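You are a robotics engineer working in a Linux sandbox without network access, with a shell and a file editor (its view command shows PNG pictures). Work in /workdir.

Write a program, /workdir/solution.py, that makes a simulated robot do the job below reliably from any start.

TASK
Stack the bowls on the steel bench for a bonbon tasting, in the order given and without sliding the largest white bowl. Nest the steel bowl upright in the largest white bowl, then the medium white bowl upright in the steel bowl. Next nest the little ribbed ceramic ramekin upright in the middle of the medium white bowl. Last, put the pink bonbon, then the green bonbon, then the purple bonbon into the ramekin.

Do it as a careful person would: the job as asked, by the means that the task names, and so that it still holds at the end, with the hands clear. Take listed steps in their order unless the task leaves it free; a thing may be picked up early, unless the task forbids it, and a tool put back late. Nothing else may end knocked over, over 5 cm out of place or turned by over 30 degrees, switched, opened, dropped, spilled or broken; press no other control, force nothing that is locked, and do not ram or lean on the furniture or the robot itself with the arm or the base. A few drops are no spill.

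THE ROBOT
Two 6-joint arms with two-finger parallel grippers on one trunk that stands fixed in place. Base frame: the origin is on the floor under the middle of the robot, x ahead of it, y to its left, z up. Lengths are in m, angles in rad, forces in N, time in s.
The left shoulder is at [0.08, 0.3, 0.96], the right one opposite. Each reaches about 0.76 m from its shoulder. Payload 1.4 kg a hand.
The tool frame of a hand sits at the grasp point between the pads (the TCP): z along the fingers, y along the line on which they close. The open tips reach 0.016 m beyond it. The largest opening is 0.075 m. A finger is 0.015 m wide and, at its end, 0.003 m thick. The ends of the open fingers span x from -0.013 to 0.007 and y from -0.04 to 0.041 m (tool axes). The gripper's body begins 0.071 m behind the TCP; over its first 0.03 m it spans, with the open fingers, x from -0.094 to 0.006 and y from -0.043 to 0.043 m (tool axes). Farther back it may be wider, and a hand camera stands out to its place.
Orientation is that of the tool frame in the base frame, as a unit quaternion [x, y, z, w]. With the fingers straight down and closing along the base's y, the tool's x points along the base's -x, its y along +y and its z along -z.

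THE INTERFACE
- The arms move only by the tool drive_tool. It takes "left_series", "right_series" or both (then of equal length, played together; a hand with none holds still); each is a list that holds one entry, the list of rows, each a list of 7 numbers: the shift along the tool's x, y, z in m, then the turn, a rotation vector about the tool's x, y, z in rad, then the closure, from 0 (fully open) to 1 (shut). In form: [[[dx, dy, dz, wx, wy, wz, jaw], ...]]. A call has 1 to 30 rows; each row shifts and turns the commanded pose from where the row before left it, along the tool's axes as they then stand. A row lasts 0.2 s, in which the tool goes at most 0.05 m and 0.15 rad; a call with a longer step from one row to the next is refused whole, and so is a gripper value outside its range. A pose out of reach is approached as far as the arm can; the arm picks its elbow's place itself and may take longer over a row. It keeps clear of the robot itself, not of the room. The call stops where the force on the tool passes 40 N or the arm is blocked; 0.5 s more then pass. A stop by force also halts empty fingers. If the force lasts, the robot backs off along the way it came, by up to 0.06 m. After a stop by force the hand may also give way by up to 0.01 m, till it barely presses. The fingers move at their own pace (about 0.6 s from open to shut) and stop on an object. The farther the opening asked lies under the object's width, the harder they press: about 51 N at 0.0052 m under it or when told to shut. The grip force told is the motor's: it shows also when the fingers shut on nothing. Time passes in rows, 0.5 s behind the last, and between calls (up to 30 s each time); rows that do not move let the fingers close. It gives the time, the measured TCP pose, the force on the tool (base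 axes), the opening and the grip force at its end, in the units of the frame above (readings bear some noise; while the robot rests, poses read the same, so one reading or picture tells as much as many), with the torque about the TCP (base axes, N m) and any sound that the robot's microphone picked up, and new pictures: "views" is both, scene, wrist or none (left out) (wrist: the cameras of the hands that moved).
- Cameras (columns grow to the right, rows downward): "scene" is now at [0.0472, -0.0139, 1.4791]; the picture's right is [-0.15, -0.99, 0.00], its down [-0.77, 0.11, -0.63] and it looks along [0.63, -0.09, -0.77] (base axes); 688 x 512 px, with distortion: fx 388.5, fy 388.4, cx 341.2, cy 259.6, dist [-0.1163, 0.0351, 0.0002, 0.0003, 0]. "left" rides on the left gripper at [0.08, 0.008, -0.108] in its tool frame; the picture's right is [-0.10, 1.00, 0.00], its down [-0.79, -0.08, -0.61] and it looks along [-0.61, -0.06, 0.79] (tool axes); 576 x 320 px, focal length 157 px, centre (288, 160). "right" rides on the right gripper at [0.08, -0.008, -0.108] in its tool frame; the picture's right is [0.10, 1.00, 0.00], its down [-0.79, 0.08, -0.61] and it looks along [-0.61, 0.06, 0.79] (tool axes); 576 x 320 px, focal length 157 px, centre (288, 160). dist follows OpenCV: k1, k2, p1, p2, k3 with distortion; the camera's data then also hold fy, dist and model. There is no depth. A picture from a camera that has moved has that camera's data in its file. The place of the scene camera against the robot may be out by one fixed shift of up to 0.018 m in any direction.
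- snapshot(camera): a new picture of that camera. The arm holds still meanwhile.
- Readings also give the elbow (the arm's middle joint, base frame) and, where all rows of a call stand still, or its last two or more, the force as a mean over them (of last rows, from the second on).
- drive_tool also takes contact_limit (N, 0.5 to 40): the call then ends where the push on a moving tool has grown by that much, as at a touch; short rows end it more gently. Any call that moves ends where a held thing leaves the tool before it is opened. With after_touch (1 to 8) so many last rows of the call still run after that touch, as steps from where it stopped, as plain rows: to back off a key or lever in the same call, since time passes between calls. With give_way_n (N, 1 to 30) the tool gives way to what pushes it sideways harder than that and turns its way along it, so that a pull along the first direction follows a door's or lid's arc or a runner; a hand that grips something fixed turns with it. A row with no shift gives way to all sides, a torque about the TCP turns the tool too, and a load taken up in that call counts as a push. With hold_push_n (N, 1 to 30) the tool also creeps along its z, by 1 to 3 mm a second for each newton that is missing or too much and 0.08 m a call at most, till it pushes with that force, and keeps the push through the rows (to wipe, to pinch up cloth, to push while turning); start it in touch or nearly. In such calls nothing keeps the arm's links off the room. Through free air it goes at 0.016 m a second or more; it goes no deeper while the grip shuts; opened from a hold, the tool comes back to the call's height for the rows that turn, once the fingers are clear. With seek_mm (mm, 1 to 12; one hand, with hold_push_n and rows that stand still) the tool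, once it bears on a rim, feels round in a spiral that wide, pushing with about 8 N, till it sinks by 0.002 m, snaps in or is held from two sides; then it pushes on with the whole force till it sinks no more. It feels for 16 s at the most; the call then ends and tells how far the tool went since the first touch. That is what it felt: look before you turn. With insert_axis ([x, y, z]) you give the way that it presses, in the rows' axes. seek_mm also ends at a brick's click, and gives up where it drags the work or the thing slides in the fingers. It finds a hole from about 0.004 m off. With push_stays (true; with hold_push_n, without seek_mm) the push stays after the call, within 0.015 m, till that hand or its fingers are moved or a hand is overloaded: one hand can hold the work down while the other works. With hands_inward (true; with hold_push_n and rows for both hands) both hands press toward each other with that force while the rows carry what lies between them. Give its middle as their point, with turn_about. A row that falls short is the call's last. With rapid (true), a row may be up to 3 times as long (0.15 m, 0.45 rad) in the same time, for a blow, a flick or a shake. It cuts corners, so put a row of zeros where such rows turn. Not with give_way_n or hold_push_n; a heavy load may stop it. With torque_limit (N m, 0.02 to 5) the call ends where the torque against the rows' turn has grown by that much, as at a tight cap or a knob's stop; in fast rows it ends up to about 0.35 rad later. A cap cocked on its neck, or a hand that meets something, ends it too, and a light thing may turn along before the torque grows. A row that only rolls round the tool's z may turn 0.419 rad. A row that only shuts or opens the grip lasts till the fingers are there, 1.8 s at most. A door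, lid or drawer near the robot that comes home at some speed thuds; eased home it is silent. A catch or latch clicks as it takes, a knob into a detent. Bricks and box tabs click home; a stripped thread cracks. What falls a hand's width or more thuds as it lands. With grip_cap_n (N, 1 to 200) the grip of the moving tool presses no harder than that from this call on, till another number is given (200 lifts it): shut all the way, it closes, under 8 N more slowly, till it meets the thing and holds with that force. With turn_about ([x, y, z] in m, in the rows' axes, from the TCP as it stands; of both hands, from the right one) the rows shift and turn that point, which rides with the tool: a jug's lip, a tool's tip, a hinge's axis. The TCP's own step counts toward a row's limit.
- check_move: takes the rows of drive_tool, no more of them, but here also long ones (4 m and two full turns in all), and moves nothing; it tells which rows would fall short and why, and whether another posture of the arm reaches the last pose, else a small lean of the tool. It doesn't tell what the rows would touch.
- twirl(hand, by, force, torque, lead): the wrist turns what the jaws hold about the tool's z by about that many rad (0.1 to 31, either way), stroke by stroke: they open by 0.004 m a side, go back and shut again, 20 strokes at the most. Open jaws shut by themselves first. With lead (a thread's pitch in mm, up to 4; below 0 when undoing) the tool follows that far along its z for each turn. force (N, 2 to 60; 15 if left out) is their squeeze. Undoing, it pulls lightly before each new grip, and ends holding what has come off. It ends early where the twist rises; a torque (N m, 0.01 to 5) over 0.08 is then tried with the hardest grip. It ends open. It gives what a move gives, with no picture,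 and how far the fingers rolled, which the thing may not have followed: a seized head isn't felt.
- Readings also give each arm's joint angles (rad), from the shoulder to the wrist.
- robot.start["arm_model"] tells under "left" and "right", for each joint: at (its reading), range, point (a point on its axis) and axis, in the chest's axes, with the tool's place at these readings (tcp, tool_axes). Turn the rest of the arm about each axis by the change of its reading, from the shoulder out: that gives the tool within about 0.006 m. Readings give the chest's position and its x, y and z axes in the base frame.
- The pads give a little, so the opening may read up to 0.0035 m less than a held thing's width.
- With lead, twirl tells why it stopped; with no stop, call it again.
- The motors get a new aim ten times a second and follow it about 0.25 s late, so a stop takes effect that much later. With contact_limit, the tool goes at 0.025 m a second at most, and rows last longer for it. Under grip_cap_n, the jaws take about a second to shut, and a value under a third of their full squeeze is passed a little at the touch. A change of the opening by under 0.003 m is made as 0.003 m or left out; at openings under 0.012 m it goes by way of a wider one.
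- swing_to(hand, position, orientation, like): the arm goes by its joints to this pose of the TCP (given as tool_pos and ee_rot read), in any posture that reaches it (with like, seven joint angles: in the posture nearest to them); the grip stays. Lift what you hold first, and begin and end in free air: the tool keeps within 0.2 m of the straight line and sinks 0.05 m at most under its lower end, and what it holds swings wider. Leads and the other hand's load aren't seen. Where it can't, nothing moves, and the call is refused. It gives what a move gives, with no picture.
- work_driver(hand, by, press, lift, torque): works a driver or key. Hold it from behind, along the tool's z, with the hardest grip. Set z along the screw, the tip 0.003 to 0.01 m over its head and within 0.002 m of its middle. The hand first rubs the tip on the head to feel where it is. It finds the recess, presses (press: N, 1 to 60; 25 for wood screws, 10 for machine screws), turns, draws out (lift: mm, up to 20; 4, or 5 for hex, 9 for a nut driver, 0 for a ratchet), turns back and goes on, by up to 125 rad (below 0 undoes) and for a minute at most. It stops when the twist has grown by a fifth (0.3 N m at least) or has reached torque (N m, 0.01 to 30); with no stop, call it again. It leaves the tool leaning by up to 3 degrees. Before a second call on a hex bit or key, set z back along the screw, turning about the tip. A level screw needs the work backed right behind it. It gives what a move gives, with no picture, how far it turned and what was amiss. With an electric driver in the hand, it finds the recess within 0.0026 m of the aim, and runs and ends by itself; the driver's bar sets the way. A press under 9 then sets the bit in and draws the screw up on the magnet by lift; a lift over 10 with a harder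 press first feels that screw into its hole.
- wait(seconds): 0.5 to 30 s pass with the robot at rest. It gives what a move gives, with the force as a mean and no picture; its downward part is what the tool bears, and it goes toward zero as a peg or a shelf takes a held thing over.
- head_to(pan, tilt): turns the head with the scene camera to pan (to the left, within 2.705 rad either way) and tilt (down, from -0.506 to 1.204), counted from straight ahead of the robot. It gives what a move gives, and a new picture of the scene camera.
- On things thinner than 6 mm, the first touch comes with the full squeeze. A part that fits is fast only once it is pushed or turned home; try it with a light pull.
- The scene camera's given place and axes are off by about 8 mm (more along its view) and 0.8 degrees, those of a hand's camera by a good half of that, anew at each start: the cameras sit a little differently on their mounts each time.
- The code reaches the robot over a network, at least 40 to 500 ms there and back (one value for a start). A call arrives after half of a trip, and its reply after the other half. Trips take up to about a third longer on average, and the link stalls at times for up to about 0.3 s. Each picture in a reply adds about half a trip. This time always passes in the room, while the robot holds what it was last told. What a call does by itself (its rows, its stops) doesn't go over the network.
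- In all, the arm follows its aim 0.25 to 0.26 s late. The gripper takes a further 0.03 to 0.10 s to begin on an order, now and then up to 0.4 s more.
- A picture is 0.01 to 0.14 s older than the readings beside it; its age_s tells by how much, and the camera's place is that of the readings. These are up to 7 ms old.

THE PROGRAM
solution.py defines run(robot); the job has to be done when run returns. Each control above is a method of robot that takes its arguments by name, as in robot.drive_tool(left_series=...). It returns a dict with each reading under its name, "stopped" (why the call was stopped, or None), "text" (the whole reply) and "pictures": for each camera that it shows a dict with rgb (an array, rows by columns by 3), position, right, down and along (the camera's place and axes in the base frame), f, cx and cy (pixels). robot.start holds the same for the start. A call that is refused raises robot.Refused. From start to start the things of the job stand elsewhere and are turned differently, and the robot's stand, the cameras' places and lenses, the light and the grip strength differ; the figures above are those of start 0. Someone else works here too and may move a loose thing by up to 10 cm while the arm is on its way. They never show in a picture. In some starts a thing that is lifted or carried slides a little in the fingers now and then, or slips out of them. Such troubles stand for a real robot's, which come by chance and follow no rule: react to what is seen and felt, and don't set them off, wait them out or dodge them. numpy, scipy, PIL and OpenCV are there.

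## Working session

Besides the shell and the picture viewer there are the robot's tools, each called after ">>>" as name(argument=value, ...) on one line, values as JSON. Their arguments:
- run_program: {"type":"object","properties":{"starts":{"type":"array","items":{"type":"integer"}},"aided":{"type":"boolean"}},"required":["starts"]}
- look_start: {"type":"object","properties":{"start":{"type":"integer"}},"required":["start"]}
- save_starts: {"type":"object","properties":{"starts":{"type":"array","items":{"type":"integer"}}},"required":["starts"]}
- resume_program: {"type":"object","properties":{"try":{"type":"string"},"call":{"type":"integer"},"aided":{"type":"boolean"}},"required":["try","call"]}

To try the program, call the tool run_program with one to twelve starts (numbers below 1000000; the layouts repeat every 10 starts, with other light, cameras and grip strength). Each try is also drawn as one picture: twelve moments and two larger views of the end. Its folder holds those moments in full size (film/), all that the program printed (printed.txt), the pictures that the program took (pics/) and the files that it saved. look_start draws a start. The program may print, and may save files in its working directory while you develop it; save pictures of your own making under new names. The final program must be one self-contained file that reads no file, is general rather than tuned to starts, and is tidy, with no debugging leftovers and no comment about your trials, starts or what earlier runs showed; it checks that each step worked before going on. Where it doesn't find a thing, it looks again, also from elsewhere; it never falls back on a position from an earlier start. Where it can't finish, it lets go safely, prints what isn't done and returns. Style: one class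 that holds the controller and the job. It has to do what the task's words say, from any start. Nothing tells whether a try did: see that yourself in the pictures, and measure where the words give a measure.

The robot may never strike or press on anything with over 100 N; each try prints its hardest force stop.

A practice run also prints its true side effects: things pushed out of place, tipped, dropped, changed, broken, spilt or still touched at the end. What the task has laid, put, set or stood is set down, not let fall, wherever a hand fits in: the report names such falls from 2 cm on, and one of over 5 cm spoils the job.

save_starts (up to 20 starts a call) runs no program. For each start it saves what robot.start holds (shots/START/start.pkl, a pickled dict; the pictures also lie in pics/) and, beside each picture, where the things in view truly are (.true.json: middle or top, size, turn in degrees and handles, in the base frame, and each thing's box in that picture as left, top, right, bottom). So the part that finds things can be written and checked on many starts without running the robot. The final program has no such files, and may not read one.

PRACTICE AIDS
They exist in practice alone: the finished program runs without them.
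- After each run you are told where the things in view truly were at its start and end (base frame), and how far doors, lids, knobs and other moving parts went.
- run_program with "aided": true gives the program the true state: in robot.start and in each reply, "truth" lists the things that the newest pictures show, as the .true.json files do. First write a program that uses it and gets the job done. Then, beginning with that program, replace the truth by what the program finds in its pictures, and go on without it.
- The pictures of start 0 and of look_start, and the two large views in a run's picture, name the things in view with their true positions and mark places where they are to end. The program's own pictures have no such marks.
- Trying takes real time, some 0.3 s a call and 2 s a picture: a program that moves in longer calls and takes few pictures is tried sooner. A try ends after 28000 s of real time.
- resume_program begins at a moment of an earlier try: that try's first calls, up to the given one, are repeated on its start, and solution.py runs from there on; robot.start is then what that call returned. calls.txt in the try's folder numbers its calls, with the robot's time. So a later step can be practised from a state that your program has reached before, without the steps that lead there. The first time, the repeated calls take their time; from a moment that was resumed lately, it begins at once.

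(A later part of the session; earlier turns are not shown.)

```bash
cd /workdir/dev; ls; cat build.sh; wc -l src/*.py; cat src/a_head.py
```

```text
an1.py
an2.py
bl.py
build.sh
chk.py
col.py
crop.py
crop2.py
crop3.py
crop4.py
e1.py
e11.py
e12.py
e13.py
e14.py
e15.py
ed.py
fing.py
fric.py
ga.py
gf.py
gf2.py
grips.py
held.py
hf.py
k.py
kin.py
lib.py
look.py
prof.py
prof2.py
prof3.py
prof4.py
res4.pkl
rim.py
rp.py
rp1.py
show.py
slog.py
src
src_v1
src_v2
src_v3
study.py
summ.py
t_plan.py
t_survey.py
vis.py
#!/bin/bash
cd /workdir/dev
if [ "$1" = clean ]; then cat src/a_head.py src/b_see.py src/c_act.py > ../solution.py; else cat src/a_head.py src/b_see.py src/c_act.py src/d_dev.py > ../solution.py; fi
python -m py_compile ../solution.py && wc -l ../solution.py; rm -rf ../__pycache__
  431 src/a_head.py
  411 src/b_see.py
  520 src/c_act.py
   87 src/d_dev.py
   69 src/x_exp.py
   47 src/x_exp2.py
   62 src/x_exp3.py
 1627 total
"""Nests a steel bowl, a white bowl and a ramekin in a large bowl, then lays three bonbons in the ramekin.

One Kalman filter holds the places of the things together with the errors of the arms and cameras; each look fits the
things' outlines to the pictures. Grips are planned on a height map of the bench, and the soft joints are servoed to
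their aims with their friction and load allowed for.
"""
from collections import Counter
from functools import partial
from types import SimpleNamespace

import cv2
import numpy as np
from scipy.ndimage import maximum_filter, maximum_filter1d
from scipy.spatial.transform import Rotation

X, Y, Z = np.eye(3)
ZERO = np.zeros(3)
MM = 0.001
BENCH = 0.9
MAP_SIZE = np.array([1200, 2200])
SIDE = {'left': 1, 'right': -1}
OTHER = {'left': 'right', 'right': 'left'}
TRIES = 12
AIMS = 0, 0.002, -0.002, 0, 0.0035, -0.0035  # how far the aim at a bonbon is moved ahead after each miss
CLIMB = 1.5  # how steeply a load rises ahead of what is in its way
DETOUR = 4  # the cost of passing a thing on to the other hand
MARGINS = 0.003, 0.007  # the least and the wished gap between the hand and the things

# The arm: link lengths, the TCP in the last joint's axes, and for each joint the range used, its dead band and how far
# it gives per N m. Near full stretch, STRETCH is a change of the joints that hardly moves the hand.
UPPER_ARM, FOREARM, WRIST, ELBOW_OFFSET = 0.264, 0.2523, 0.074, 0.24
TCP = np.array([0.044, 0, 0.1663])
LIMITS = np.array([[-2.4, 2.4], [-1.45, 1.98], [0.61, 2.95], [-1.46, 1.46], [0.12, 3.02], [-1.98, 1.98]])
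DEAD_BAND = np.array([3, 12, 5, 4, 3.5, 2]) * 0.001
SOFTNESS = np.array([0.0125, 0.0125, 0.0125, 0.067, 0.067, 0.067])
STRETCH = np.array([0, 1, -2, 1, 0, 0])

# The hand, in tool axes: the lowest corner of a slanted finger and the edges that the hand's camera sees of one finger.
WIDEST, RELEASE = 0.075, 0.005
CORNER = np.array([0.005, 0, 0.0135])
FINGER_EDGES = (
    np.array([(6, 1.4, 10.3), (6.3, 6.1, -15.2), (5.8, 15.5, -36.1), (6.6, 21.2, -52.2)]) * MM,
    np.array([(-10.6, 0, 12.3), (-27.8, 0, -12.3), (-46.7, 0, -41.5)]) * MM,
)


def shape(profile, wall=0, floor=0, pinch=29, bite=0, play=0, hue=None, narrowest=0, aim=0, lean=90):
    """A round thing, given in mm and degrees: its outer (radius, height) from the top down and the width at which the
    fingers take it. Of a bowl also its wall and floor, how deep it is taken and how far off the middle it may be
    nested. Of a bonbon its range of hues, the narrowest good grip, how far before its middle the fingers come down,
    and the lean beyond which they meet too little of its low flanks."""
    profile = np.array(profile) * MM
    gapes, weight = ((0.046, 0.037), 0.1) if hue else ((0.032, 0.018), 2.0)
    return SimpleNamespace(profile=profile, radius=profile[:, 0].max(), height=profile[0, 1], foot=profile[-1, 0],
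                           wall=wall * MM, floor=floor * MM, pinch=pinch * MM, bite=bite * MM, play=play * MM, hue=hue,
                           narrowest=narrowest * MM, aim=aim * MM, lean=np.radians(lean), gapes=gapes, weight=weight)


LARGE, STEEL, MEDIUM, RAMEKIN = BOWLS = 'large white bowl', 'steel bowl', 'medium white bowl', 'ramekin'
PINK, GREEN, PURPLE = BONBONS = 'pink bonbon', 'green bonbon', 'purple bonbon'
SHAPES = {
    LARGE: shape([(99.6, 86), (95.3, 64.5), (89.5, 43), (84.6, 30.1), (73.5, 17.2), (60.7, 6.9), (52, 0)],
                 wall=3, floor=7),
    STEEL: shape([(85, 75), (80.4, 57), (75.8, 38), (71.6, 26.6), (62.2, 15.2), (46.2, 6.1), (42, 0)],
                 wall=2, floor=6.5, pinch=4.5, bite=14, play=4.5),
    MEDIUM: shape([(74.8, 71.5), (71.9, 53.2), (67.5, 35.5), (63.6, 24.8), (54.6, 14.2), (40, 5.7), (37, 0)],
                  wall=3, floor=7.5, pinch=5, bite=13, play=3.5),
    RAMEKIN: shape([(45, 46), (44, 20), (43, 0)], wall=4, floor=8, pinch=8, bite=13, play=2.5),
    PINK: shape([(14, 15), (14.5, 14), (14.5, 0)], hue=(327, 371), narrowest=21.5, aim=1),
    GREEN: shape([(0.5, 24), (15.2, 6), (15.2, 0)], hue=(68, 132), narrowest=25.5, aim=4.5, lean=44),
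    PURPLE: shape([(0.1, 19), (4.7, 18), (8.4, 15.6), (12.4, 10), (14.1, 5), (14.6, 0)],
                  hue=(260, 314), narrowest=25.5, aim=3, lean=30),
}
STRAY_HUE = 24, 56
STEPS = {STEEL: LARGE, MEDIUM: STEEL, RAMEKIN: MEDIUM, PINK: RAMEKIN, GREEN: RAMEKIN, PURPLE: RAMEKIN}


# Geometry. Poses are 4 x 4 matrices; these functions also take stacks of them.

def unit(v):
    return v / np.maximum(np.linalg.norm(v, axis=-1, keepdims=True), 1e-12)


def rigid(turn=ZERO, shift=ZERO):
    """The pose with this rotation vector and this origin."""
    turn, shift = np.broadcast_arrays(np.asarray(turn, float), np.asarray(shift, float))
    pose = np.zeros(turn.shape[:-1] + (4, 4))
    pose[..., :3, :3] = Rotation.from_rotvec(turn.reshape(-1, 3).copy()).as_matrix().reshape(turn.shape + (3,))
    pose[..., :3, 3] = shift
    pose[..., 3, 3] = 1
    return pose


def along(axis, amount):
    return np.multiply.outer(amount, axis)


def from_axes(x, y, z, origin):
    pose = np.eye(4)
    pose[:3] = np.array([x, y, z, origin], float).T
    pose[:3, :3] = Rotation.from_matrix(pose[:3, :3]).as_matrix()
    return pose


def inverse(pose):
    result = np.swapaxes(pose, -1, -2).copy()
    result[..., :3, 3] = -(result[..., :3, :3] @ pose[..., :3, 3:])[..., 0]
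    result[..., 3, :3] = 0
    return result


def apply(pose, points):
    return points @ np.swapaxes(pose[..., :3, :3], -1, -2) + pose[..., None, :3, 3]


def turned(pose, turn, pivot):
    """The pose after a turn about a point, both in base axes."""
    return rigid(turn, pivot) @ rigid(shift=-pivot) @ pose


def raised(pose, height):
    return rigid(shift=along(Z, height)) @ pose


def backed_off(pose, distance):
    """A hand's pose after drawing up and back within the plane between its fingers."""
    return pose @ rigid(shift=distance * unit(unit(pose[2, :3] * [1, 0, 1]) - 0.4 * Z))


def difference(a, b):
    """The turn and the shift that lead from pose a to pose b, in a's axes."""
    step = inverse(a) @ b
    return Rotation.from_matrix(step[:3, :3]).as_rotvec(), step[:3, 3]


def between(a, b, step=0.025):
    """Poses along the straight way from a to b, without a."""
    turn, shift = difference(a, b)
    count = int(max(np.linalg.norm(shift) / step, np.linalg.norm(turn) / 0.14)) + 1
    part = np.arange(1, count + 1) / count
    return a @ rigid(along(turn, part), along(shift, part))


def ring(radius, height, angles):
    radius, height, angles = np.broadcast_arrays(radius, height, angles)
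    return np.stack([radius * np.cos(angles), radius * np.sin(angles), height], -1)


def circle(count):
    return np.arange(count) * 2 * np.pi / count


def derivative(function, point):
    """A function's value and its slope along each of the point's entries."""
    values = function(point + np.vstack([np.zeros(len(point)), 1e-5 * np.eye(len(point))]))
    return values[0], np.moveaxis(values[1:] - values[0], 0, -1) / 1e-5


def cell(points):
    """The row and the column of the height map over these points."""
    index = np.clip(np.rint(points[..., :2] / MM).astype(int) + [0, MAP_SIZE[1] // 2], 0, MAP_SIZE - 1)
    return index[..., 0], index[..., 1]


def clearing_rise(poses, points, relief):
    """How far each pose has to be raised for these points to clear the height map."""
    parts = (apply(part, points) for part in np.array_split(poses, len(poses) // 1000 + 1))
    return np.concatenate([(relief[cell(part)] - part[..., 2]).max(-1) for part in parts])


# The arm and the hand.

def arm_base(hand):
    return np.array([0.06, 0.3 * SIDE[hand], 0.96])


def span(hand, points):
    return np.linalg.norm(points[..., :2] - arm_base(hand)[:2], axis=-1)


def within_reach(points):
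    return (np.minimum(span('left', points), span('right', points)) < 0.77) & (points[..., 0] > 0.4)


def outward(hand, point):
    """The level direction from an arm's base to a point."""
    return unit((point - arm_base(hand)) * [1, 1, 0])


def heading(hand, point):
    return np.arctan2(*outward(hand, point)[1::-1])


def arm_frames(hand, q):
    """The frames of shoulder, elbow, wrist, last joint and TCP at these joint angles."""
    side = SIDE[hand]
    yaw, lift, bend, pitch, swivel, roll = np.moveaxis(q, -1, 0)
    shoulder = rigid(along(Z, -side * yaw), arm_base(hand)) @ rigid(along(Y, lift), 0.02 * X)
    elbow = shoulder @ rigid(along(Y, bend - ELBOW_OFFSET), UPPER_ARM * Z)
    wrist = elbow @ rigid(along(Y, pitch + ELBOW_OFFSET), FOREARM * Z)
    last = wrist @ rigid(along(X, side * (np.pi / 2 - swivel)), WRIST * Z) @ rigid(along(Z, -side * roll))
    return shoulder, elbow, wrist, last, last @ rigid(shift=TCP)


def arm_joints(hand, pose):
    """The joint angles for a TCP pose; out of reach, the elbow's angle comes out below its range."""
    side, axes = SIDE[hand], pose[..., :3, :3]
    last = pose[..., :3, 3] - axes @ TCP - arm_base(hand)
    yaw = np.arctan2(last[..., 1], last[..., 0])
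    cos, sin = np.cos(yaw)[..., None], np.sin(yaw)[..., None]
    ahead = cos * axes[..., 0, :] + sin * axes[..., 1, :]
    across = cos * axes[..., 1, :] - sin * axes[..., 0, :]
    lean = (np.arctan2(ahead[..., 2], axes[..., 2, 2]) + 1) % (2 * np.pi) - 1
    out = np.hypot(last[..., 0], last[..., 1]) - WRIST * np.sin(lean) - 0.02
    up = last[..., 2] - WRIST * np.cos(lean)
    stretch = (out ** 2 + up ** 2 - UPPER_ARM ** 2 - FOREARM ** 2) / (2 * UPPER_ARM * FOREARM)
    bend = np.where(stretch > 1, 1 - stretch, np.arccos(np.clip(stretch, -1, 1)))
    lift = np.arctan2(out, up) - np.arctan2(FOREARM * np.sin(bend), UPPER_ARM + FOREARM * np.cos(bend))
    swivel = np.pi / 2 + side * np.arcsin(np.clip(across[..., 2], -1, 1))
    roll = -side * np.arctan2(across[..., 0], across[..., 1])
    return np.stack([-side * yaw, lift, bend + ELBOW_OFFSET, lean - lift - bend - ELBOW_OFFSET, swivel, roll], -1)


def pointing(position, yaw, pitch):
    """A TCP pose whose fingers lean out from straight down by pitch, toward this yaw, and close level."""
    return rigid(yaw * Z, position) @ rigid((np.pi - pitch) * Y)


def parking_pose(hand):
    return pointing([0.25, 0.55 * SIDE[hand], 1.1], SIDE[hand] * np.pi / 4, np.pi / 6)


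def finger_points(opening):
    """Points on the faces of both fingers, closest together near the tips."""
    z = np.array([16, 12, 8, 4, 0, -4, -8, -12, -16, -21, -26, -31, -36, -42, -48, -55, -62, -71]) * MM
    thickness = np.interp(-z, np.array([-16, 15, 36, 52]) * MM, np.array([2.5, 6, 15.5, 21]) * MM)
    under = np.minimum(0.007, CORNER.sum() - z)
    upper = -np.interp(-z, np.array([-16, 10, 22, 34, 42, 50]) * MM, np.array([8, 27, 42, 60, 75, 94]) * MM)
    faces = (0, 0), (0, 0.5), (0, 1), (0.2, 1), (0.45, 1), (0.7, 1), (1, 1), (1, 0), (0.5, 0)
    one = np.vstack([np.c_[under + a * (upper - under), opening / 2 + b * thickness, z] for a, b in faces])
    return np.vstack([one, one * [1, -1, 1]])


def camera_stalk(hand):
    """Points along the stalk of a hand's camera; the last is the middle of the camera's body."""
    return np.linspace([-0.015, 0, -0.125], [0.087, 0.009 * SIDE[hand], -0.117], 11)


def hand_points(hand, opening):
    """Points on the fingers, around the underside of the gripper's body and around its camera."""
    body = [(x, y, z) for x in (0.01, -0.04) for y in np.linspace(-0.05, 0.05, 7) for z in (-0.07, -0.087, -0.104)]
    stalk = camera_stalk(hand)[:, None] + ring(0.01, [0.008, -0.008] * 2, circle(4))
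    ball = np.vstack([ring(np.cos(a), np.sin(a), circle(8)) for a in np.linspace(-1.2, 1.2, 5)])
    return np.vstack([finger_points(opening), body, camera_stalk(hand)[-1] + 0.023 * ball, stalk.reshape(-1, 3)])


# The things.

def skin(thing):
    """Points on a thing's outside."""
    radii, heights = thing.profile[::-1].T
    return np.vstack([ring(np.interp(height, heights, radii), height, circle(16 if thing.hue else 36))
                      for height in np.linspace(0, thing.height, 7)])


def grips_on(thing):
    """The hand's poses, in the thing's axes, for taking a bowl by the side of its rim or a bonbon by its flanks, and
    their costs."""
    if thing.hue:
        down, corner, senses = -Z, 0.003 * Z - thing.aim * Y, (1,)
    else:
        (radius, height), (lower_radius, lower_height) = thing.profile[:2]
        down, senses = unit(np.array([lower_radius - radius, 0, lower_height - height])), (1, -1)
        corner = np.array([radius - thing.wall / 2, 0, height]) + thing.bite * down
    poses, costs = [], []
    for pitch in np.radians(np.arange(24 if thing.hue else 28, 65, 4)):
        cos, sin = np.cos(pitch), np.sin(pitch)
        overhang = thing.bite * sin / cos - min(thing.bite * cos / sin, 0.015 * cos)
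        for sense in senses:
            x, z = sin * down - cos * sense * Y, cos * down + sin * sense * Y
            poses.append(from_axes(x, np.cross(z, x), z, corner + 0.4 * overhang * sense * Y) @ rigid(shift=-CORNER))
            costs.append((max(pitch - thing.lean, 0) / 0.09) ** 2)
    return np.array(poses), np.array(costs)


def outline(thing, eye, step):
    """Points and tangents of a thing's silhouette and a bowl's rim as seen from the eye, all in the thing's axes."""
    profile, facing = thing.profile, np.arctan2(eye[1], eye[0])
    slope = np.diff(profile[:, 0]) / np.diff(profile[:, 1])
    grazing = np.arccos(np.clip((profile[:-1, 0] + slope * (eye[2] - profile[:-1, 1])) / np.hypot(*eye[:2]), -1, 1))
    curves = []
    if thing.wall:
        from_above = eye[2] > thing.height + 0.004
        angles = np.linspace(-1, 1, 61) * (np.pi if from_above else grazing[0])
        inner_edge = np.clip(2 * np.cos(angles) + 0.5, 0, 1) * from_above
        curves.append(ring(thing.radius - thing.wall * inner_edge, thing.height, facing + angles))
    corners = np.array([(angle, *profile[i + end]) for i, angle in enumerate(grazing) for end in (0, 1)])
    grazed = np.flatnonzero(np.sin(corners[:, 0]) > 1e-6)
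    if len(grazed):
        corners = corners[max(grazed[0] - 1, 0):grazed[-1] + 2]
        place = np.linspace(0, len(corners) - 1, 8 * len(corners))
        angle, radius, height = (np.interp(place, np.arange(len(corners)), column) for column in corners.T)
        curves += [ring(radius, height, facing + sense * angle) for sense in (1, -1)]
    points, tangents = sample(curves, step)
    clear_of_shadow = points[:, 2] > 0.11 * thing.height
    return points[clear_of_shadow], tangents[clear_of_shadow]


def sample(curves, step):
    """Evenly spaced points on some polylines, and the tangents there."""
    points, tangents = [np.zeros((0, 3))], [np.zeros((0, 3))]
    for curve in curves:
        length = np.r_[0, np.cumsum(np.linalg.norm(np.diff(curve, axis=0), axis=1))]
        place = np.arange(step / 2, length[-1], step)
        behind, here, ahead = (np.stack([np.interp(place + shift, length, column) for column in curve.T], -1)
                               for shift in (-MM, 0, MM))
        points.append(here)
        tangents.append(unit(ahead - behind))
    return np.vstack(points), np.vstack(tangents)


def behind_wall(thing, points, eye):
    """Which points a bowl hides from the eye, all in the bowl's axes."""
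    sight = unit(eye - points)
    nearest = -((points - Z * thing.height / 2) * sight).sum(1)
    reach = np.maximum(nearest[:, None] + np.linspace(-1.15, 1.15, 40) * thing.radius, 0)
    ray = points[:, None] + np.minimum(reach, np.linalg.norm(eye - points, axis=1)[:, None])[..., None] * sight[:, None]
    wall = np.interp(ray[..., 2], thing.profile[::-1, 1], thing.profile[::-1, 0], left=0)
    inside = np.hypot(ray[..., 0], ray[..., 1]) < wall
    below_rim = ray[:, 1:, 2] + ray[:, :-1, 2] < 2 * thing.height + 0.002
    return ((inside[:, 1:] != inside[:, :-1]) & below_rim).any(1)


def top_heights(thing, margin):
    """The height of a thing's upper surface at each mm from its axis, widened by the margin."""
    radius, (outer, height) = np.arange(0, thing.radius + margin + 2 * MM, MM), thing.profile.T
    if thing.hue:
        top = np.interp(radius, outer[:-1], height[:-1])
    else:
        top = np.maximum(np.interp(radius, outer[::-1] - thing.wall, height[::-1]), thing.floor)
    top[radius > thing.radius] = -1
    return maximum_filter1d(top, 2 * round(margin / MM) + 1)


# The pictures.

def make_view(camera, picture):
    """A picture with its lens, its gradients, its hues and the distance to the nearest edge of each direction."""
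    rgb = picture['rgb'].astype(np.float32)
    soft = cv2.GaussianBlur(16 * np.sqrt(rgb + 8), (0, 0), 0.8)
    dx, dy = cv2.Sobel(soft, -1, 1, 0) / 8, cv2.Sobel(soft, -1, 0, 1) / 8
    xx, yy, xy = (dx * dx).mean(-1), (dy * dy).mean(-1), (dx * dy).mean(-1)
    strength, normal = np.sqrt(xx + yy), np.arctan2(2 * xy, xx - yy) / 2
    grain = max(np.percentile(strength, 30), 0.25)
    edges = cv2.Canny(*((40 * strength * part(normal)).astype(np.int16) for part in (np.cos, np.sin)),
                      80 * grain, 160 * grain, L2gradient=True) > 0
    distance = [cv2.distanceTransform((~edges | (np.abs(np.sin(normal - angle)) > 0.34)).astype(np.uint8),
                                      cv2.DIST_L2, 3) for angle in circle(12) / 2]
    grey = rgb.mean(-1)
    light = (grey >= np.percentile(grey, 50)) & (rgb.max(-1) < 250)
    white = np.median(rgb[light] / grey[light][:, None], axis=0) if light.any() else np.ones(3, np.float32)
    hsv = cv2.cvtColor(cv2.GaussianBlur(rgb, (0, 0), 0.7) / white / 255, cv2.COLOR_RGB2HSV)
    patches = {name: blobs(hsv, *SHAPES[name].hue) for name in BONBONS}
    patches[PINK] = [blob for blob in patches[PINK] if blob.saturation < 0.5]
    return SimpleNamespace(
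        camera=camera, size=np.array(rgb.shape[1::-1]), dx=dx, dy=dy, grain=grain, distance=np.array(distance),
        hsv=hsv, blobs=patches,
        focal=np.array([picture['f'], picture.get('fy', picture['f'])]),
        centre=np.array([picture['cx'], picture['cy']]), dist=np.array(picture.get('dist', np.zeros(5)), float))


def camera_pose(picture):
    return from_axes(picture['right'], picture['down'], picture['along'], picture['position'])


def to_pixels(view, points):
    flat = points[..., :2] / np.maximum(points[..., 2:], MM)
    square = np.minimum(flat[..., :1] ** 2 + flat[..., 1:] ** 2, 3)
    return flat * (1 + view.dist[0] * square + view.dist[1] * square ** 2) * view.focal + view.centre


def to_ray(view, pixel):
    flat = cv2.undistortPoints(((pixel - view.centre) / view.focal).reshape(1, 1, 2), np.eye(3), view.dist)
    return np.r_[flat.ravel(), 1]


def edge_distance(view, pixels, normals):
    """How far each pixel lies from an edge with about this normal."""
    direction = np.rint(np.arctan2(normals[..., 1], normals[..., 0]) * 12 / np.pi).astype(int) % 12
    index = np.clip(np.rint(pixels).astype(int), 0, view.size - 1)
    return view.distance[direction, index[..., 1], index[..., 0]]


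def nearest_edges(view, pixels, normals, reach):
    """For each pixel the offset along its normal to the best edge within reach, and that edge's clarity (0 to 1)."""
    offsets = np.arange(-reach, reach + 0.1, 0.5)
    line = (pixels[:, None] + offsets[:, None] * normals[:, None]).astype(np.float32)
    dx, dy = (cv2.remap(image, line[..., 0], line[..., 1], cv2.INTER_CUBIC) for image in (view.dx, view.dy))
    nx, ny = normals.T[:, :, None, None]
    across, lengthwise = (np.sqrt((part ** 2).mean(-1)) for part in (dx * nx + dy * ny, dx * ny - dy * nx))
    before, here, after = across[:, :-2], across[:, 1:-1], across[:, 2:]
    clarity = np.maximum(across - 1.5 * lengthwise - view.grain, 0)[:, 1:-1] * (here >= np.maximum(before, after))
    best = np.arange(len(pixels)), np.argmax(np.sqrt(clarity) * np.exp(-(offsets[1:-1] / reach) ** 2 * 2), axis=1)
    fine = 0.25 * (before - after)[best] / np.minimum((before + after - 2 * here)[best], -1e-6)
    return offsets[1:-1][best[1]] + np.clip(fine, -0.5, 0.5), clarity[best] / (clarity[best] + 3 * view.grain)


def patch(pixels):
    """The middle and the area of the hull of some pixels."""
    moments = cv2.moments(cv2.convexHull(pixels.astype(np.float32)))
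    if moments['m00'] < 1:
        return pixels.mean(0), 1.0
    return np.array([moments['m10'], moments['m01']]) / moments['m00'], moments['m00']


def blobs(hsv, low, high):
    """The patches with hues in this range, less their pale reflections, each with its middle, area and saturation."""
    hues, saturation, value = np.moveaxis(hsv, -1, 0)
    mask = ((hues - low) % 360 < high - low) & (saturation > 0.19) & (saturation * value > 0.018)
    mask = cv2.morphologyEx(mask.astype(np.uint8), cv2.MORPH_OPEN, np.ones((3, 3), np.uint8))
    count, labels, boxes, _ = cv2.connectedComponentsWithStats(mask)
    found = []
    for label in range(1, count):
        left, top, width, height, size = boxes[label]
        if size >= 12:
            box = np.s_[top:top + height, left:left + width]
            own = labels[box] == label
            typical = np.median(saturation[box][own])
            middle, area = patch(np.argwhere(own & (saturation[box] > 0.78 * typical))[:, ::-1] + [left, top])
            found.append(SimpleNamespace(middle=middle, area=area + 2 * area ** 0.5, saturation=typical))
    return found
```

```bash
cd /workdir/dev; cat src/b_see.py
```

```text
class BowlStacker:
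    """Holds what is known of the robot and the bench, drives the arms and does the job.

    A step that does not go as planned raises RuntimeError; the job then looks anew and goes on from what it finds.
    """

    def __init__(self, robot):
        self.robot = robot
        names = ['scene', *SHAPES] + [hand + part for hand in SIDE for part in ('', ' joints', ' camera')]
        self.slot = {name: slice(6 * i, 6 * i + 6) for i, name in enumerate(names)}
        self.state = np.zeros(6 * len(names))
        self.covariance = np.zeros((len(self.state),) * 2)
        self.frames, self.strays, self.footprints = {}, [], []
        self.handled, self.passed_on, self.laid = set(), set(), set()
        self.head, self.tries, self.misses, self.checked = None, Counter(), Counter(), False
        self.arms = {hand: SimpleNamespace(q=None, command=None, bias=np.zeros(6), closure=0.0, opening=WIDEST,
                                           squeeze=0, parked=False, calibrated=False) for hand in SIDE}
        self.read(robot.start)
        self.attach('scene', None, camera_pose(robot.start['pictures']['scene']))
        self.doubt('scene', 0.009, 0.009)
        for hand in SIDE:
            tool = arm_frames(hand, self.arms[hand].q)[-1]
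            self.attach(hand + ' camera', hand, inverse(tool) @ camera_pose(robot.start['pictures'][hand]))
            self.doubt(hand + ' camera', 0.005, 0.003)
            self.doubt_arm(hand)

    # What is known: each frame hangs on a parent, with a small correction that is part of the filter's state.

    def attach(self, name, parent, before, after=rigid()):
        self.frames[name] = SimpleNamespace(parent=parent, before=before, after=after)
        slot = self.slot[name]
        self.state[slot] = self.covariance[slot] = self.covariance[:, slot] = 0

    def doubt(self, name, turn, shift):
        """Adds this much uncertainty to a frame."""
        slot = self.slot[name]
        self.covariance[slot, slot] += np.diag(np.r_[turn * np.ones(3), shift * np.ones(3)] ** 2)

    def doubt_arm(self, hand):
        """The joints may be off by some degrees, but so that the TCP is off by millimetres only."""
        self.doubt(hand + ' joints', 0.04, 0.04)
        self.doubt(hand, 0.015, 0.01)
        q = arm_joints(hand, pointing([0.55, 0.2 * SIDE[hand], 1.0], 0, 0.8))
        slope = derivative(lambda state: self.hand_pose(hand, q, state)[..., :3, 3], self.state)[1]
        self.covariance = self.solve(slope / 0.01, np.zeros(3))[1]

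    def hand_pose(self, hand, q, state):
        error = state[..., self.slot[hand]]
        return arm_frames(hand, q + state[..., self.slot[hand + ' joints']])[-1] @ rigid(error[..., :3], error[..., 3:])

    def pose(self, name, state=None):
        """The true pose of a hand, a camera or a thing (at the middle of its foot)."""
        state = self.state if state is None else state
        if name is None:
            return np.eye(4)
        if name in SIDE:
            return self.hand_pose(name, self.arms[name].q, state)
        frame, error = self.frames[name], state[..., self.slot[name]]
        return self.pose(frame.parent, state) @ frame.before @ rigid(error[..., :3], error[..., 3:]) @ frame.after

    def place_of(self, name):
        return self.pose(name)[:3, 3]

    def known(self, names=SHAPES):
        return [name for name in names if name in self.frames]

    def missing(self, names=SHAPES):
        return [name for name in names if name not in self.frames]

    def contents(self, parent):
        """The things in a bowl or a hand, or with None those on the bench."""
        return [name for name in self.known() if self.frames[name].parent == parent]

    def held(self, hand):
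        return next(iter(self.contents(hand)), None)

    def carried(self, name):
        return name in SIDE or name is not None and self.carried(self.frames[name].parent)

    def forget(self, name):
        for other in self.contents(name):
            self.forget(other)
        self.frames.pop(name, None)

    def stand(self, name, place, spread=0.01):
        """Notes that a thing stands on the bench."""
        self.attach(name, None, rigid(shift=[*place[:2], BENCH]))
        self.doubt(name, 0.002, np.array([spread, spread, 0.0003]))

    def nest(self, name, bowl, offset, spread):
        """Notes that a thing lies in a bowl, about this far from its middle; a bowl may tilt about its rim's middle."""
        up = SHAPES[name].height * Z
        top = rigid(shift=self.seat(bowl) + offset * [1, 1, 0] + up)
        self.attach(name, bowl, inverse(self.pose(bowl)) @ top, rigid(shift=-up))
        self.doubt(name, 15 * spread * (name in BOWLS), np.array([spread, spread, 0.4 * spread]))

    def seat(self, target):
        """Where a thing's foot comes to rest: the target is a bowl or a spot on the bench."""
        return self.place_of(target) + SHAPES[target].floor * Z if isinstance(target, str) else target

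    def root(self):
        values, vectors = np.linalg.eigh(self.covariance)
        return vectors * np.sqrt(np.maximum(values, 0))

    def solve(self, slope, misfit):
        """The state and its covariance after measurements of unit variance."""
        root = self.root()
        scaled = slope @ root
        gain = root @ np.linalg.inv(np.eye(len(root)) + scaled.T @ scaled)
        return self.state + gain @ (scaled.T @ misfit), gain @ root.T

    def read(self, reply):
        """Takes in the readings; the arms' errors drift as they move."""
        for hand, arm in self.arms.items():
            tool = rigid(Rotation.from_quat(reply[hand + '_ee_rot']).as_rotvec(), reply[hand + '_tool_pos'])
            q = arm_joints(hand, tool)
            if arm.q is not None:
                drift = np.minimum(0.3 * np.abs(q - arm.q), 0.002) + 0.012 * np.abs(q - arm.q)
                self.doubt(hand + ' joints', drift[:3], drift[3:])
                self.doubt(hand, 0.3 * drift.max(), 0.1 * drift.max())
            arm.q, arm.opening, arm.squeeze = q, reply[hand + '_opening'], reply[hand + '_gripper_force']

    # Fitting what is known to the pictures.

    def project(self, view, name, points, state):
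        return to_pixels(view, apply(inverse(self.pose(view.camera, state)) @ self.pose(name, state), points))

    def point_at(self, view, pixel, height):
        """Where the ray through a pixel comes down to this height."""
        camera = self.pose(view.camera)
        ray = camera[:3, :3] @ to_ray(view, pixel)
        return camera[:3, 3] + ray * (height - camera[2, 3]) / min(ray[2], -1e-6)

    def robot_balls(self, state):
        """Centres and radii of balls that cover the arms."""
        balls = []
        for hand, arm in self.arms.items():
            shoulder, elbow, wrist, _, _ = arm_frames(hand, arm.q + state[self.slot[hand + ' joints']])
            tool, fingers = self.pose(hand, state), finger_points(arm.opening)
            plate = [(x, y, z) for x in np.linspace(-0.085, -0.01, 5) for y in (-0.04, 0, 0.04) for z in (-0.07, -0.09)]
            parts = ((shoulder, np.linspace(ZERO, UPPER_ARM * Z, 8), 0.055),
                     (elbow, np.linspace(ZERO, [-0.058, 0, 0.014], 3), 0.068),
                     (elbow, np.linspace([-0.058, 0, 0.014], FOREARM * Z, 10), 0.052),
                     (wrist, np.linspace([0, 0, WRIST], [-0.075, 0, WRIST], 4), 0.045),
                     (tool, np.linspace([-0.044, 0, -0.11], -TCP, 4), 0.036),
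                     (tool, np.array(plate), 0.02),
                     (tool, fingers, 0.003 - 0.08 * fingers[:, 2]),
                     (tool, camera_stalk(hand), np.r_[[0.009] * 10, 0.022]))
            balls += [np.c_[apply(frame, centres), radius * np.ones(len(centres))] for frame, centres, radius in parts]
        return np.vstack(balls)

    def in_sight(self, view, name, points, state, balls):
        """Which of a frame's points lie within the picture, with no bowl and no part of the robot in front."""
        camera, points = self.pose(view.camera, state), apply(self.pose(name, state), points)
        eye, local = camera[:3, 3], apply(inverse(camera), points)
        pixels = to_pixels(view, local)
        seen = (local[:, 2] > 0.02) & (pixels > 4).all(1) & (pixels < view.size - 5).all(1)
        for bowl in self.known(BOWLS):
            if bowl != name:
                into_bowl = inverse(self.pose(bowl, state))
                seen &= ~behind_wall(SHAPES[bowl], apply(into_bowl, points), apply(into_bowl, eye[None])[0])
        if name not in SIDE:
            balls = balls[np.linalg.norm(balls[:, :3] - eye, axis=1) > 0.04]
            centres = balls[:, :3] - eye
            depth = unit(points - eye) @ centres.T
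            covered = ((centres ** 2).sum(1) - depth ** 2 < balls[:, 3] ** 2) & (depth > 0)
            seen &= ~(covered & (depth < np.linalg.norm(points - eye, axis=1)[:, None] + 0.004)).any(1)
        return seen

    def contours(self, pairs, state):
        """The stretches of outline that should show in each view, of bowls and of a hand's own fingers."""
        found, balls = [], self.robot_balls(state)
        for view, name in pairs:
            if name in BOWLS:
                eye = (inverse(self.pose(name, state)) @ self.pose(view.camera, state))[:3, 3]
                points, tangents = outline(SHAPES[name], eye, max(4 * np.linalg.norm(eye) / view.focal[0], 0.003))
            elif view.camera == name + ' camera':
                edges = [edge + Y * self.arms[name].opening / 2 for edge in FINGER_EDGES]
                points, tangents = sample(edges + [edge * [1, -1, 1] for edge in edges], 0.003)
            else:
                continue
            seen = self.in_sight(view, name, points, state, balls)
            if seen.sum() >= 11:
                points, tangents = points[seen], tangents[seen]
                pixels, ahead = (self.project(view, name, at, state) for at in (points, points + tangents * MM))
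                found.append(SimpleNamespace(view=view, name=name, share=seen.mean(), points=points, pixels=pixels,
                                             normals=unit(ahead - pixels)[:, ::-1] * [1, -1]))
        return found

    def normal_slope(self, contour, state):
        """How a contour's pixels move along their normals as the state changes."""
        slope = derivative(partial(self.project, contour.view, contour.name, contour.points), state)[1]
        return np.einsum('nc,nck->nk', contour.normals, slope)

    def patches_in(self, bowl, view, name):
        """The patches of a bonbon's colour that show within a bowl's rim."""
        foot, thing = self.place_of(bowl), SHAPES[bowl]
        return [blob for blob in view.blobs[name] if blob.area > 20 and thing.radius - thing.wall
                > np.linalg.norm((self.point_at(view, blob.middle, foot[2] + thing.height) - foot)[:2])]

    def sightings(self, pairs, state):
        """For each bonbon that should show, how far off the patch of its colour lies, if there is one nearby."""
        found, balls = [], self.robot_balls(state)
        for view, name in pairs:
            if name not in BONBONS:
                continue
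            points = skin(SHAPES[name])
            seen = self.in_sight(view, name, points, state, balls)
            if seen.mean() < 0.25:
                continue
            pixels, slope = derivative(partial(self.project, view, name, points), state)
            (middle, area), whole = patch(pixels[seen]), patch(pixels)[1]
            if area < max(0.35 * whole, 25):
                continue
            sighting = SimpleNamespace(view=view, name=name, share=seen.mean() ** 2, slope=slope[seen].mean(0),
                                       misfit=None)
            for blob in sorted(view.blobs[name], key=lambda blob: blob.area):
                if 0.45 * area < blob.area < 1.7 * whole and np.linalg.norm(blob.middle - middle) < 2 + whole ** 0.5:
                    sighting.misfit = blob.middle - middle
                    sighting.noise = 0.4 + whole ** 0.5 * (0.03 + 0.25 * (1 - min(area, blob.area) / whole))
            found.append(sighting)
        return found

    def search(self, pairs):
        """The likely state whose outlines lie best on the pictures' edges, found by annealed sampling."""
        contours, root = self.contours(pairs, self.state), self.root()
        if not contours:
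            return self.state
        slope = np.vstack([self.normal_slope(contour, self.state) for contour in contours]) @ root
        _, pixels, directions = np.linalg.svd(slope / 10, full_matrices=False)
        directions, pixels = directions[pixels > 0.7], pixels[pixels > 0.7]
        if not len(pixels):
            return self.state
        random = np.random.default_rng(0)
        draws = random.normal(size=(3000 if pixels[0] > 6 else 600, len(pixels))) * 1.2
        draws[0] = 0
        for blur in np.geomspace(np.clip(pixels[0] / 3, 2, 6), 1.2, 12 if pixels[0] > 6 else 6):
            states = self.state + draws @ directions @ root.T
            score = -0.5 * (draws ** 2).sum(1)
            for contour in contours:
                at = self.project(contour.view, contour.name, contour.points[::2], states)
                gap = edge_distance(contour.view, at, contour.normals[::2])
                score += (1 / (1 + (gap / blur) ** 2)).sum(1)
            best = draws[np.argsort(-score)[:40]]
            jitter = np.minimum(blur / pixels, 0.6) * random.uniform(0.2, 1.5, (800, 1))
            draws = np.vstack([best, np.repeat(best, 20, axis=0) + random.normal(size=jitter.shape) * jitter])
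        return self.state + best[0] @ directions @ root.T

    def refine(self, pairs, state):
        """Pulls the outlines onto the nearest edges and the bonbons onto their patches: the state and its covariance."""
        for reach in 4, 3, 2.5, 2.5:
            slopes, misfits = [np.zeros((1, len(state)))], [np.zeros(1)]
            for contour in self.contours(pairs, state):
                offset, clarity = nearest_edges(contour.view, contour.pixels, contour.normals, reach)
                weight = np.sqrt(clarity / (1 + (3 * offset / reach) ** 2) / (1 + len(offset) / 25)) / 0.5
                slopes.append(self.normal_slope(contour, state) * weight[:, None])
                misfits.append(offset * weight)
            sightings = [sighting for sighting in self.sightings(pairs, state) if sighting.misfit is not None]
            slopes += [sighting.slope / sighting.noise for sighting in sightings]
            misfits += [sighting.misfit / sighting.noise for sighting in sightings]
            slope = np.vstack(slopes)
            state, covariance = self.solve(slope, np.concatenate(misfits) + slope @ (state - self.state))
        return state, covariance

    def marks(self, pairs, state):
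        """For each thing in each view: the share of it that is in sight, the part of that which the picture bears
        out, and how far that is beyond chance."""
        contours = self.contours(pairs, state)
        for mark in contours:
            mark.support = (edge_distance(mark.view, mark.pixels, mark.normals) < 1.2).mean()
            mark.weight = (mark.support - 0.3) * len(mark.pixels) ** 0.5
        sightings = self.sightings(pairs, state)
        for mark in sightings:
            mark.support = float(mark.misfit is not None and np.linalg.norm(mark.misfit) < 3 * mark.noise)
            mark.weight = 3 * mark.support
        return contours + sightings

    def fit(self, views, names):
        """Updates the state from the things that are about where they were expected. Gives for each thing the
        cameras that saw it, how well it fits, whether a camera missed it, and whether it is clearly not there."""
        pairs, absent = [(view, name) for view in views for name in names], set()
        while True:
            state, covariance = self.refine(pairs, self.search(pairs))
            marks = self.marks(pairs, state)
            worst = min(marks, key=lambda mark: mark.support, default=None)
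            if worst is None or worst.support >= 0.45:
                break
            pairs = [(view, name) for view, name in pairs if view is not worst.view or name != worst.name]
            if worst.support < 0.35 and worst.share > 0.5:
                absent.add(worst.name)
        self.state, self.covariance = state, covariance
        verdicts = {}
        for name in self.known(names):
            own, parent = [mark for mark in marks if mark.name == name and mark.weight > 1.4], self.frames[name].parent
            cameras = {mark.view.camera for mark in own}
            if name in BONBONS and parent in BOWLS:
                cameras |= {view.camera for view in views if self.patches_in(parent, view, name)}
            verdicts[name] = SimpleNamespace(cameras=cameras, missed=name in absent, gone=name in absent and not cameras,
                                             support=max([mark.support for mark in own], default=0),
                                             weight=sum(mark.weight for mark in own))
        return verdicts

    def update(self, views, hands=()):
        """Fits all that is known to the views. A bowl in a bowl or a hand may have shifted there and gets a wider
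        search if it fits badly."""
        for name in self.known():
            held = self.frames[name].parent in SIDE
            self.doubt(name, 0.015 * (held and name in BOWLS), 0.0015 if held else np.array([0.0005, 0.0005, 0]))
        verdicts = self.fit(views, self.known() + list(hands))
        for name in self.known(BOWLS):
            parent = self.frames[name].parent
            if parent in BOWLS and verdicts[name].gone or parent in SIDE and verdicts[name].support < 0.7:
                before = self.state.copy(), self.covariance.copy()
                self.doubt(name, 0.15, 0.008)
                wider = self.fit(views, self.known())
                if wider[name].weight > verdicts[name].weight + 0.8:
                    verdicts = wider
                else:
                    self.state, self.covariance = before
        return verdicts

    def forget_gone(self, verdicts, names):
        for name in names:
            if name in self.frames and verdicts[name].gone and not self.carried(name):
                self.forget(name)

    # Finding things.

    def gap_around(self, points, name):
        """How far a thing that stood at these points would be from the other things on the bench."""
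        gaps = [np.linalg.norm(points[..., :2] - self.place_of(other)[:2], axis=-1) - SHAPES[other].radius
                for other in self.contents(None) if other != name]
        return np.min(gaps + [np.ones(points.shape[:-1])], axis=0) - SHAPES[name].radius

    def try_bowl(self, views, name, guesses):
        """Keeps the guess at which a bowl's whole outline fits best, if it fits well."""
        pairs, results = [(view, name) for view in views], []
        for guess in guesses:
            guess()
            state, covariance = self.refine(pairs, self.search(pairs))
            weight = sum(mark.weight for mark in self.marks(pairs, state) if mark.support > 0.55)
            results.append((weight, self.frames.pop(name), state, covariance))
        best = max(results, key=lambda result: result[0], default=[0])
        if best[0] > 2.3 * len(views):
            _, self.frames[name], self.state, self.covariance = best

    def likely_places(self, view, name):
        """The free places on the bench at which a bowl's rim would lie best on the picture's edges."""
        thing = SHAPES[name]
        grid = np.stack(np.meshgrid(np.arange(0.4, 0.85, 0.004), np.arange(-0.8, 0.8, 0.004), [BENCH]), -1)[:, :, 0]
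        free = within_reach(grid) & (self.gap_around(grid, name) > -0.035)
        rims = grid[free][:, None] + ring(thing.radius - thing.wall / 2, thing.height, circle(40))
        pixels = to_pixels(view, apply(inverse(self.pose(view.camera)), rims))
        normals = (np.roll(pixels, 1, axis=1) - np.roll(pixels, -1, axis=1))[..., ::-1] * [1, -1]
        score = np.zeros(free.shape)
        score[free] = (1 / (1 + (edge_distance(view, pixels, normals) / 1.5) ** 2)).mean(1)
        peaks = (score == maximum_filter(score, 7)) & free
        return grid[peaks][np.argsort(-score[peaks])[:4]]

    def small_on_bench(self, view, patches):
        """The places of those patches that have a bonbon's size if they lie on the bench."""
        for blob in patches:
            place = self.point_at(view, blob.middle, BENCH + 0.008)
            depth = apply(inverse(self.pose(view.camera)), place[None])[0, 2]
            if within_reach(place) and 0.018 < np.sqrt(4 * blob.area / np.pi) * depth / view.focal[0] < 0.042:
                yield place

    def find_on_bench(self, views, name):
        """Searches the last of these views for a bowl's outline or a bonbon's colour."""
        view = views[-1]
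        if name in BOWLS:
            self.try_bowl([view], name, [partial(self.stand, name, place) for place in self.likely_places(view, name)])
        else:
            places = list(self.small_on_bench(view, view.blobs[name]))
            if places:
                self.stand(name, min(places, key=lambda place: place[0]))

    def find_in_bowls(self, views, name):
        """Searches the larger bowls for a thing; the last of these views is from above."""
        view = views[-1]
        if name in BOWLS:
            nests = [bowl for bowl in self.known(BOWLS[:BOWLS.index(name)]) if not self.contents(bowl)]
            return self.try_bowl(views, name, [partial(self.nest, name, bowl, ZERO, 0.01) for bowl in nests])
        for bowl in self.known(BOWLS)[::-1]:
            patches, seat, around = self.patches_in(bowl, view, name), self.seat(bowl), SHAPES[bowl]
            if patches:
                offset = self.point_at(view, max(patches, key=lambda blob: blob.area).middle, seat[2] + 0.012) - seat
                room = around.radius - around.wall - SHAPES[name].radius
                return self.nest(name, bowl, offset * min(1, room / max(np.linalg.norm(offset[:2]), MM)), 0.005)

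    def find_missing(self, views, find):
        """Searches for all that is not known. A find on the bench is dropped if another camera shows nothing there."""
        self.forget_gone(self.update(views), SHAPES)
        sought = self.missing()
        for name in sought:
            find(views, name)
        verdicts = self.update(views) if self.known(sought) else {}
        self.forget_gone(verdicts, sought)
        for name in set(sought) & set(self.contents(None)):
            if verdicts[name].missed:
                self.forget(name)
            else:
                self.footprints += list(self.place_of(name) + ring(SHAPES[name].foot, 0, circle(12)))

    def find_strays(self, view):
        """Notes the other sweets that lie in the way."""
        for place in self.small_on_bench(view, blobs(view.hsv, *STRAY_HUE)):
            if self.gap_around(place, PURPLE) > -0.01:
                self.strays = [other for other in self.strays if np.linalg.norm(other - place) > 0.02] + [place]
```

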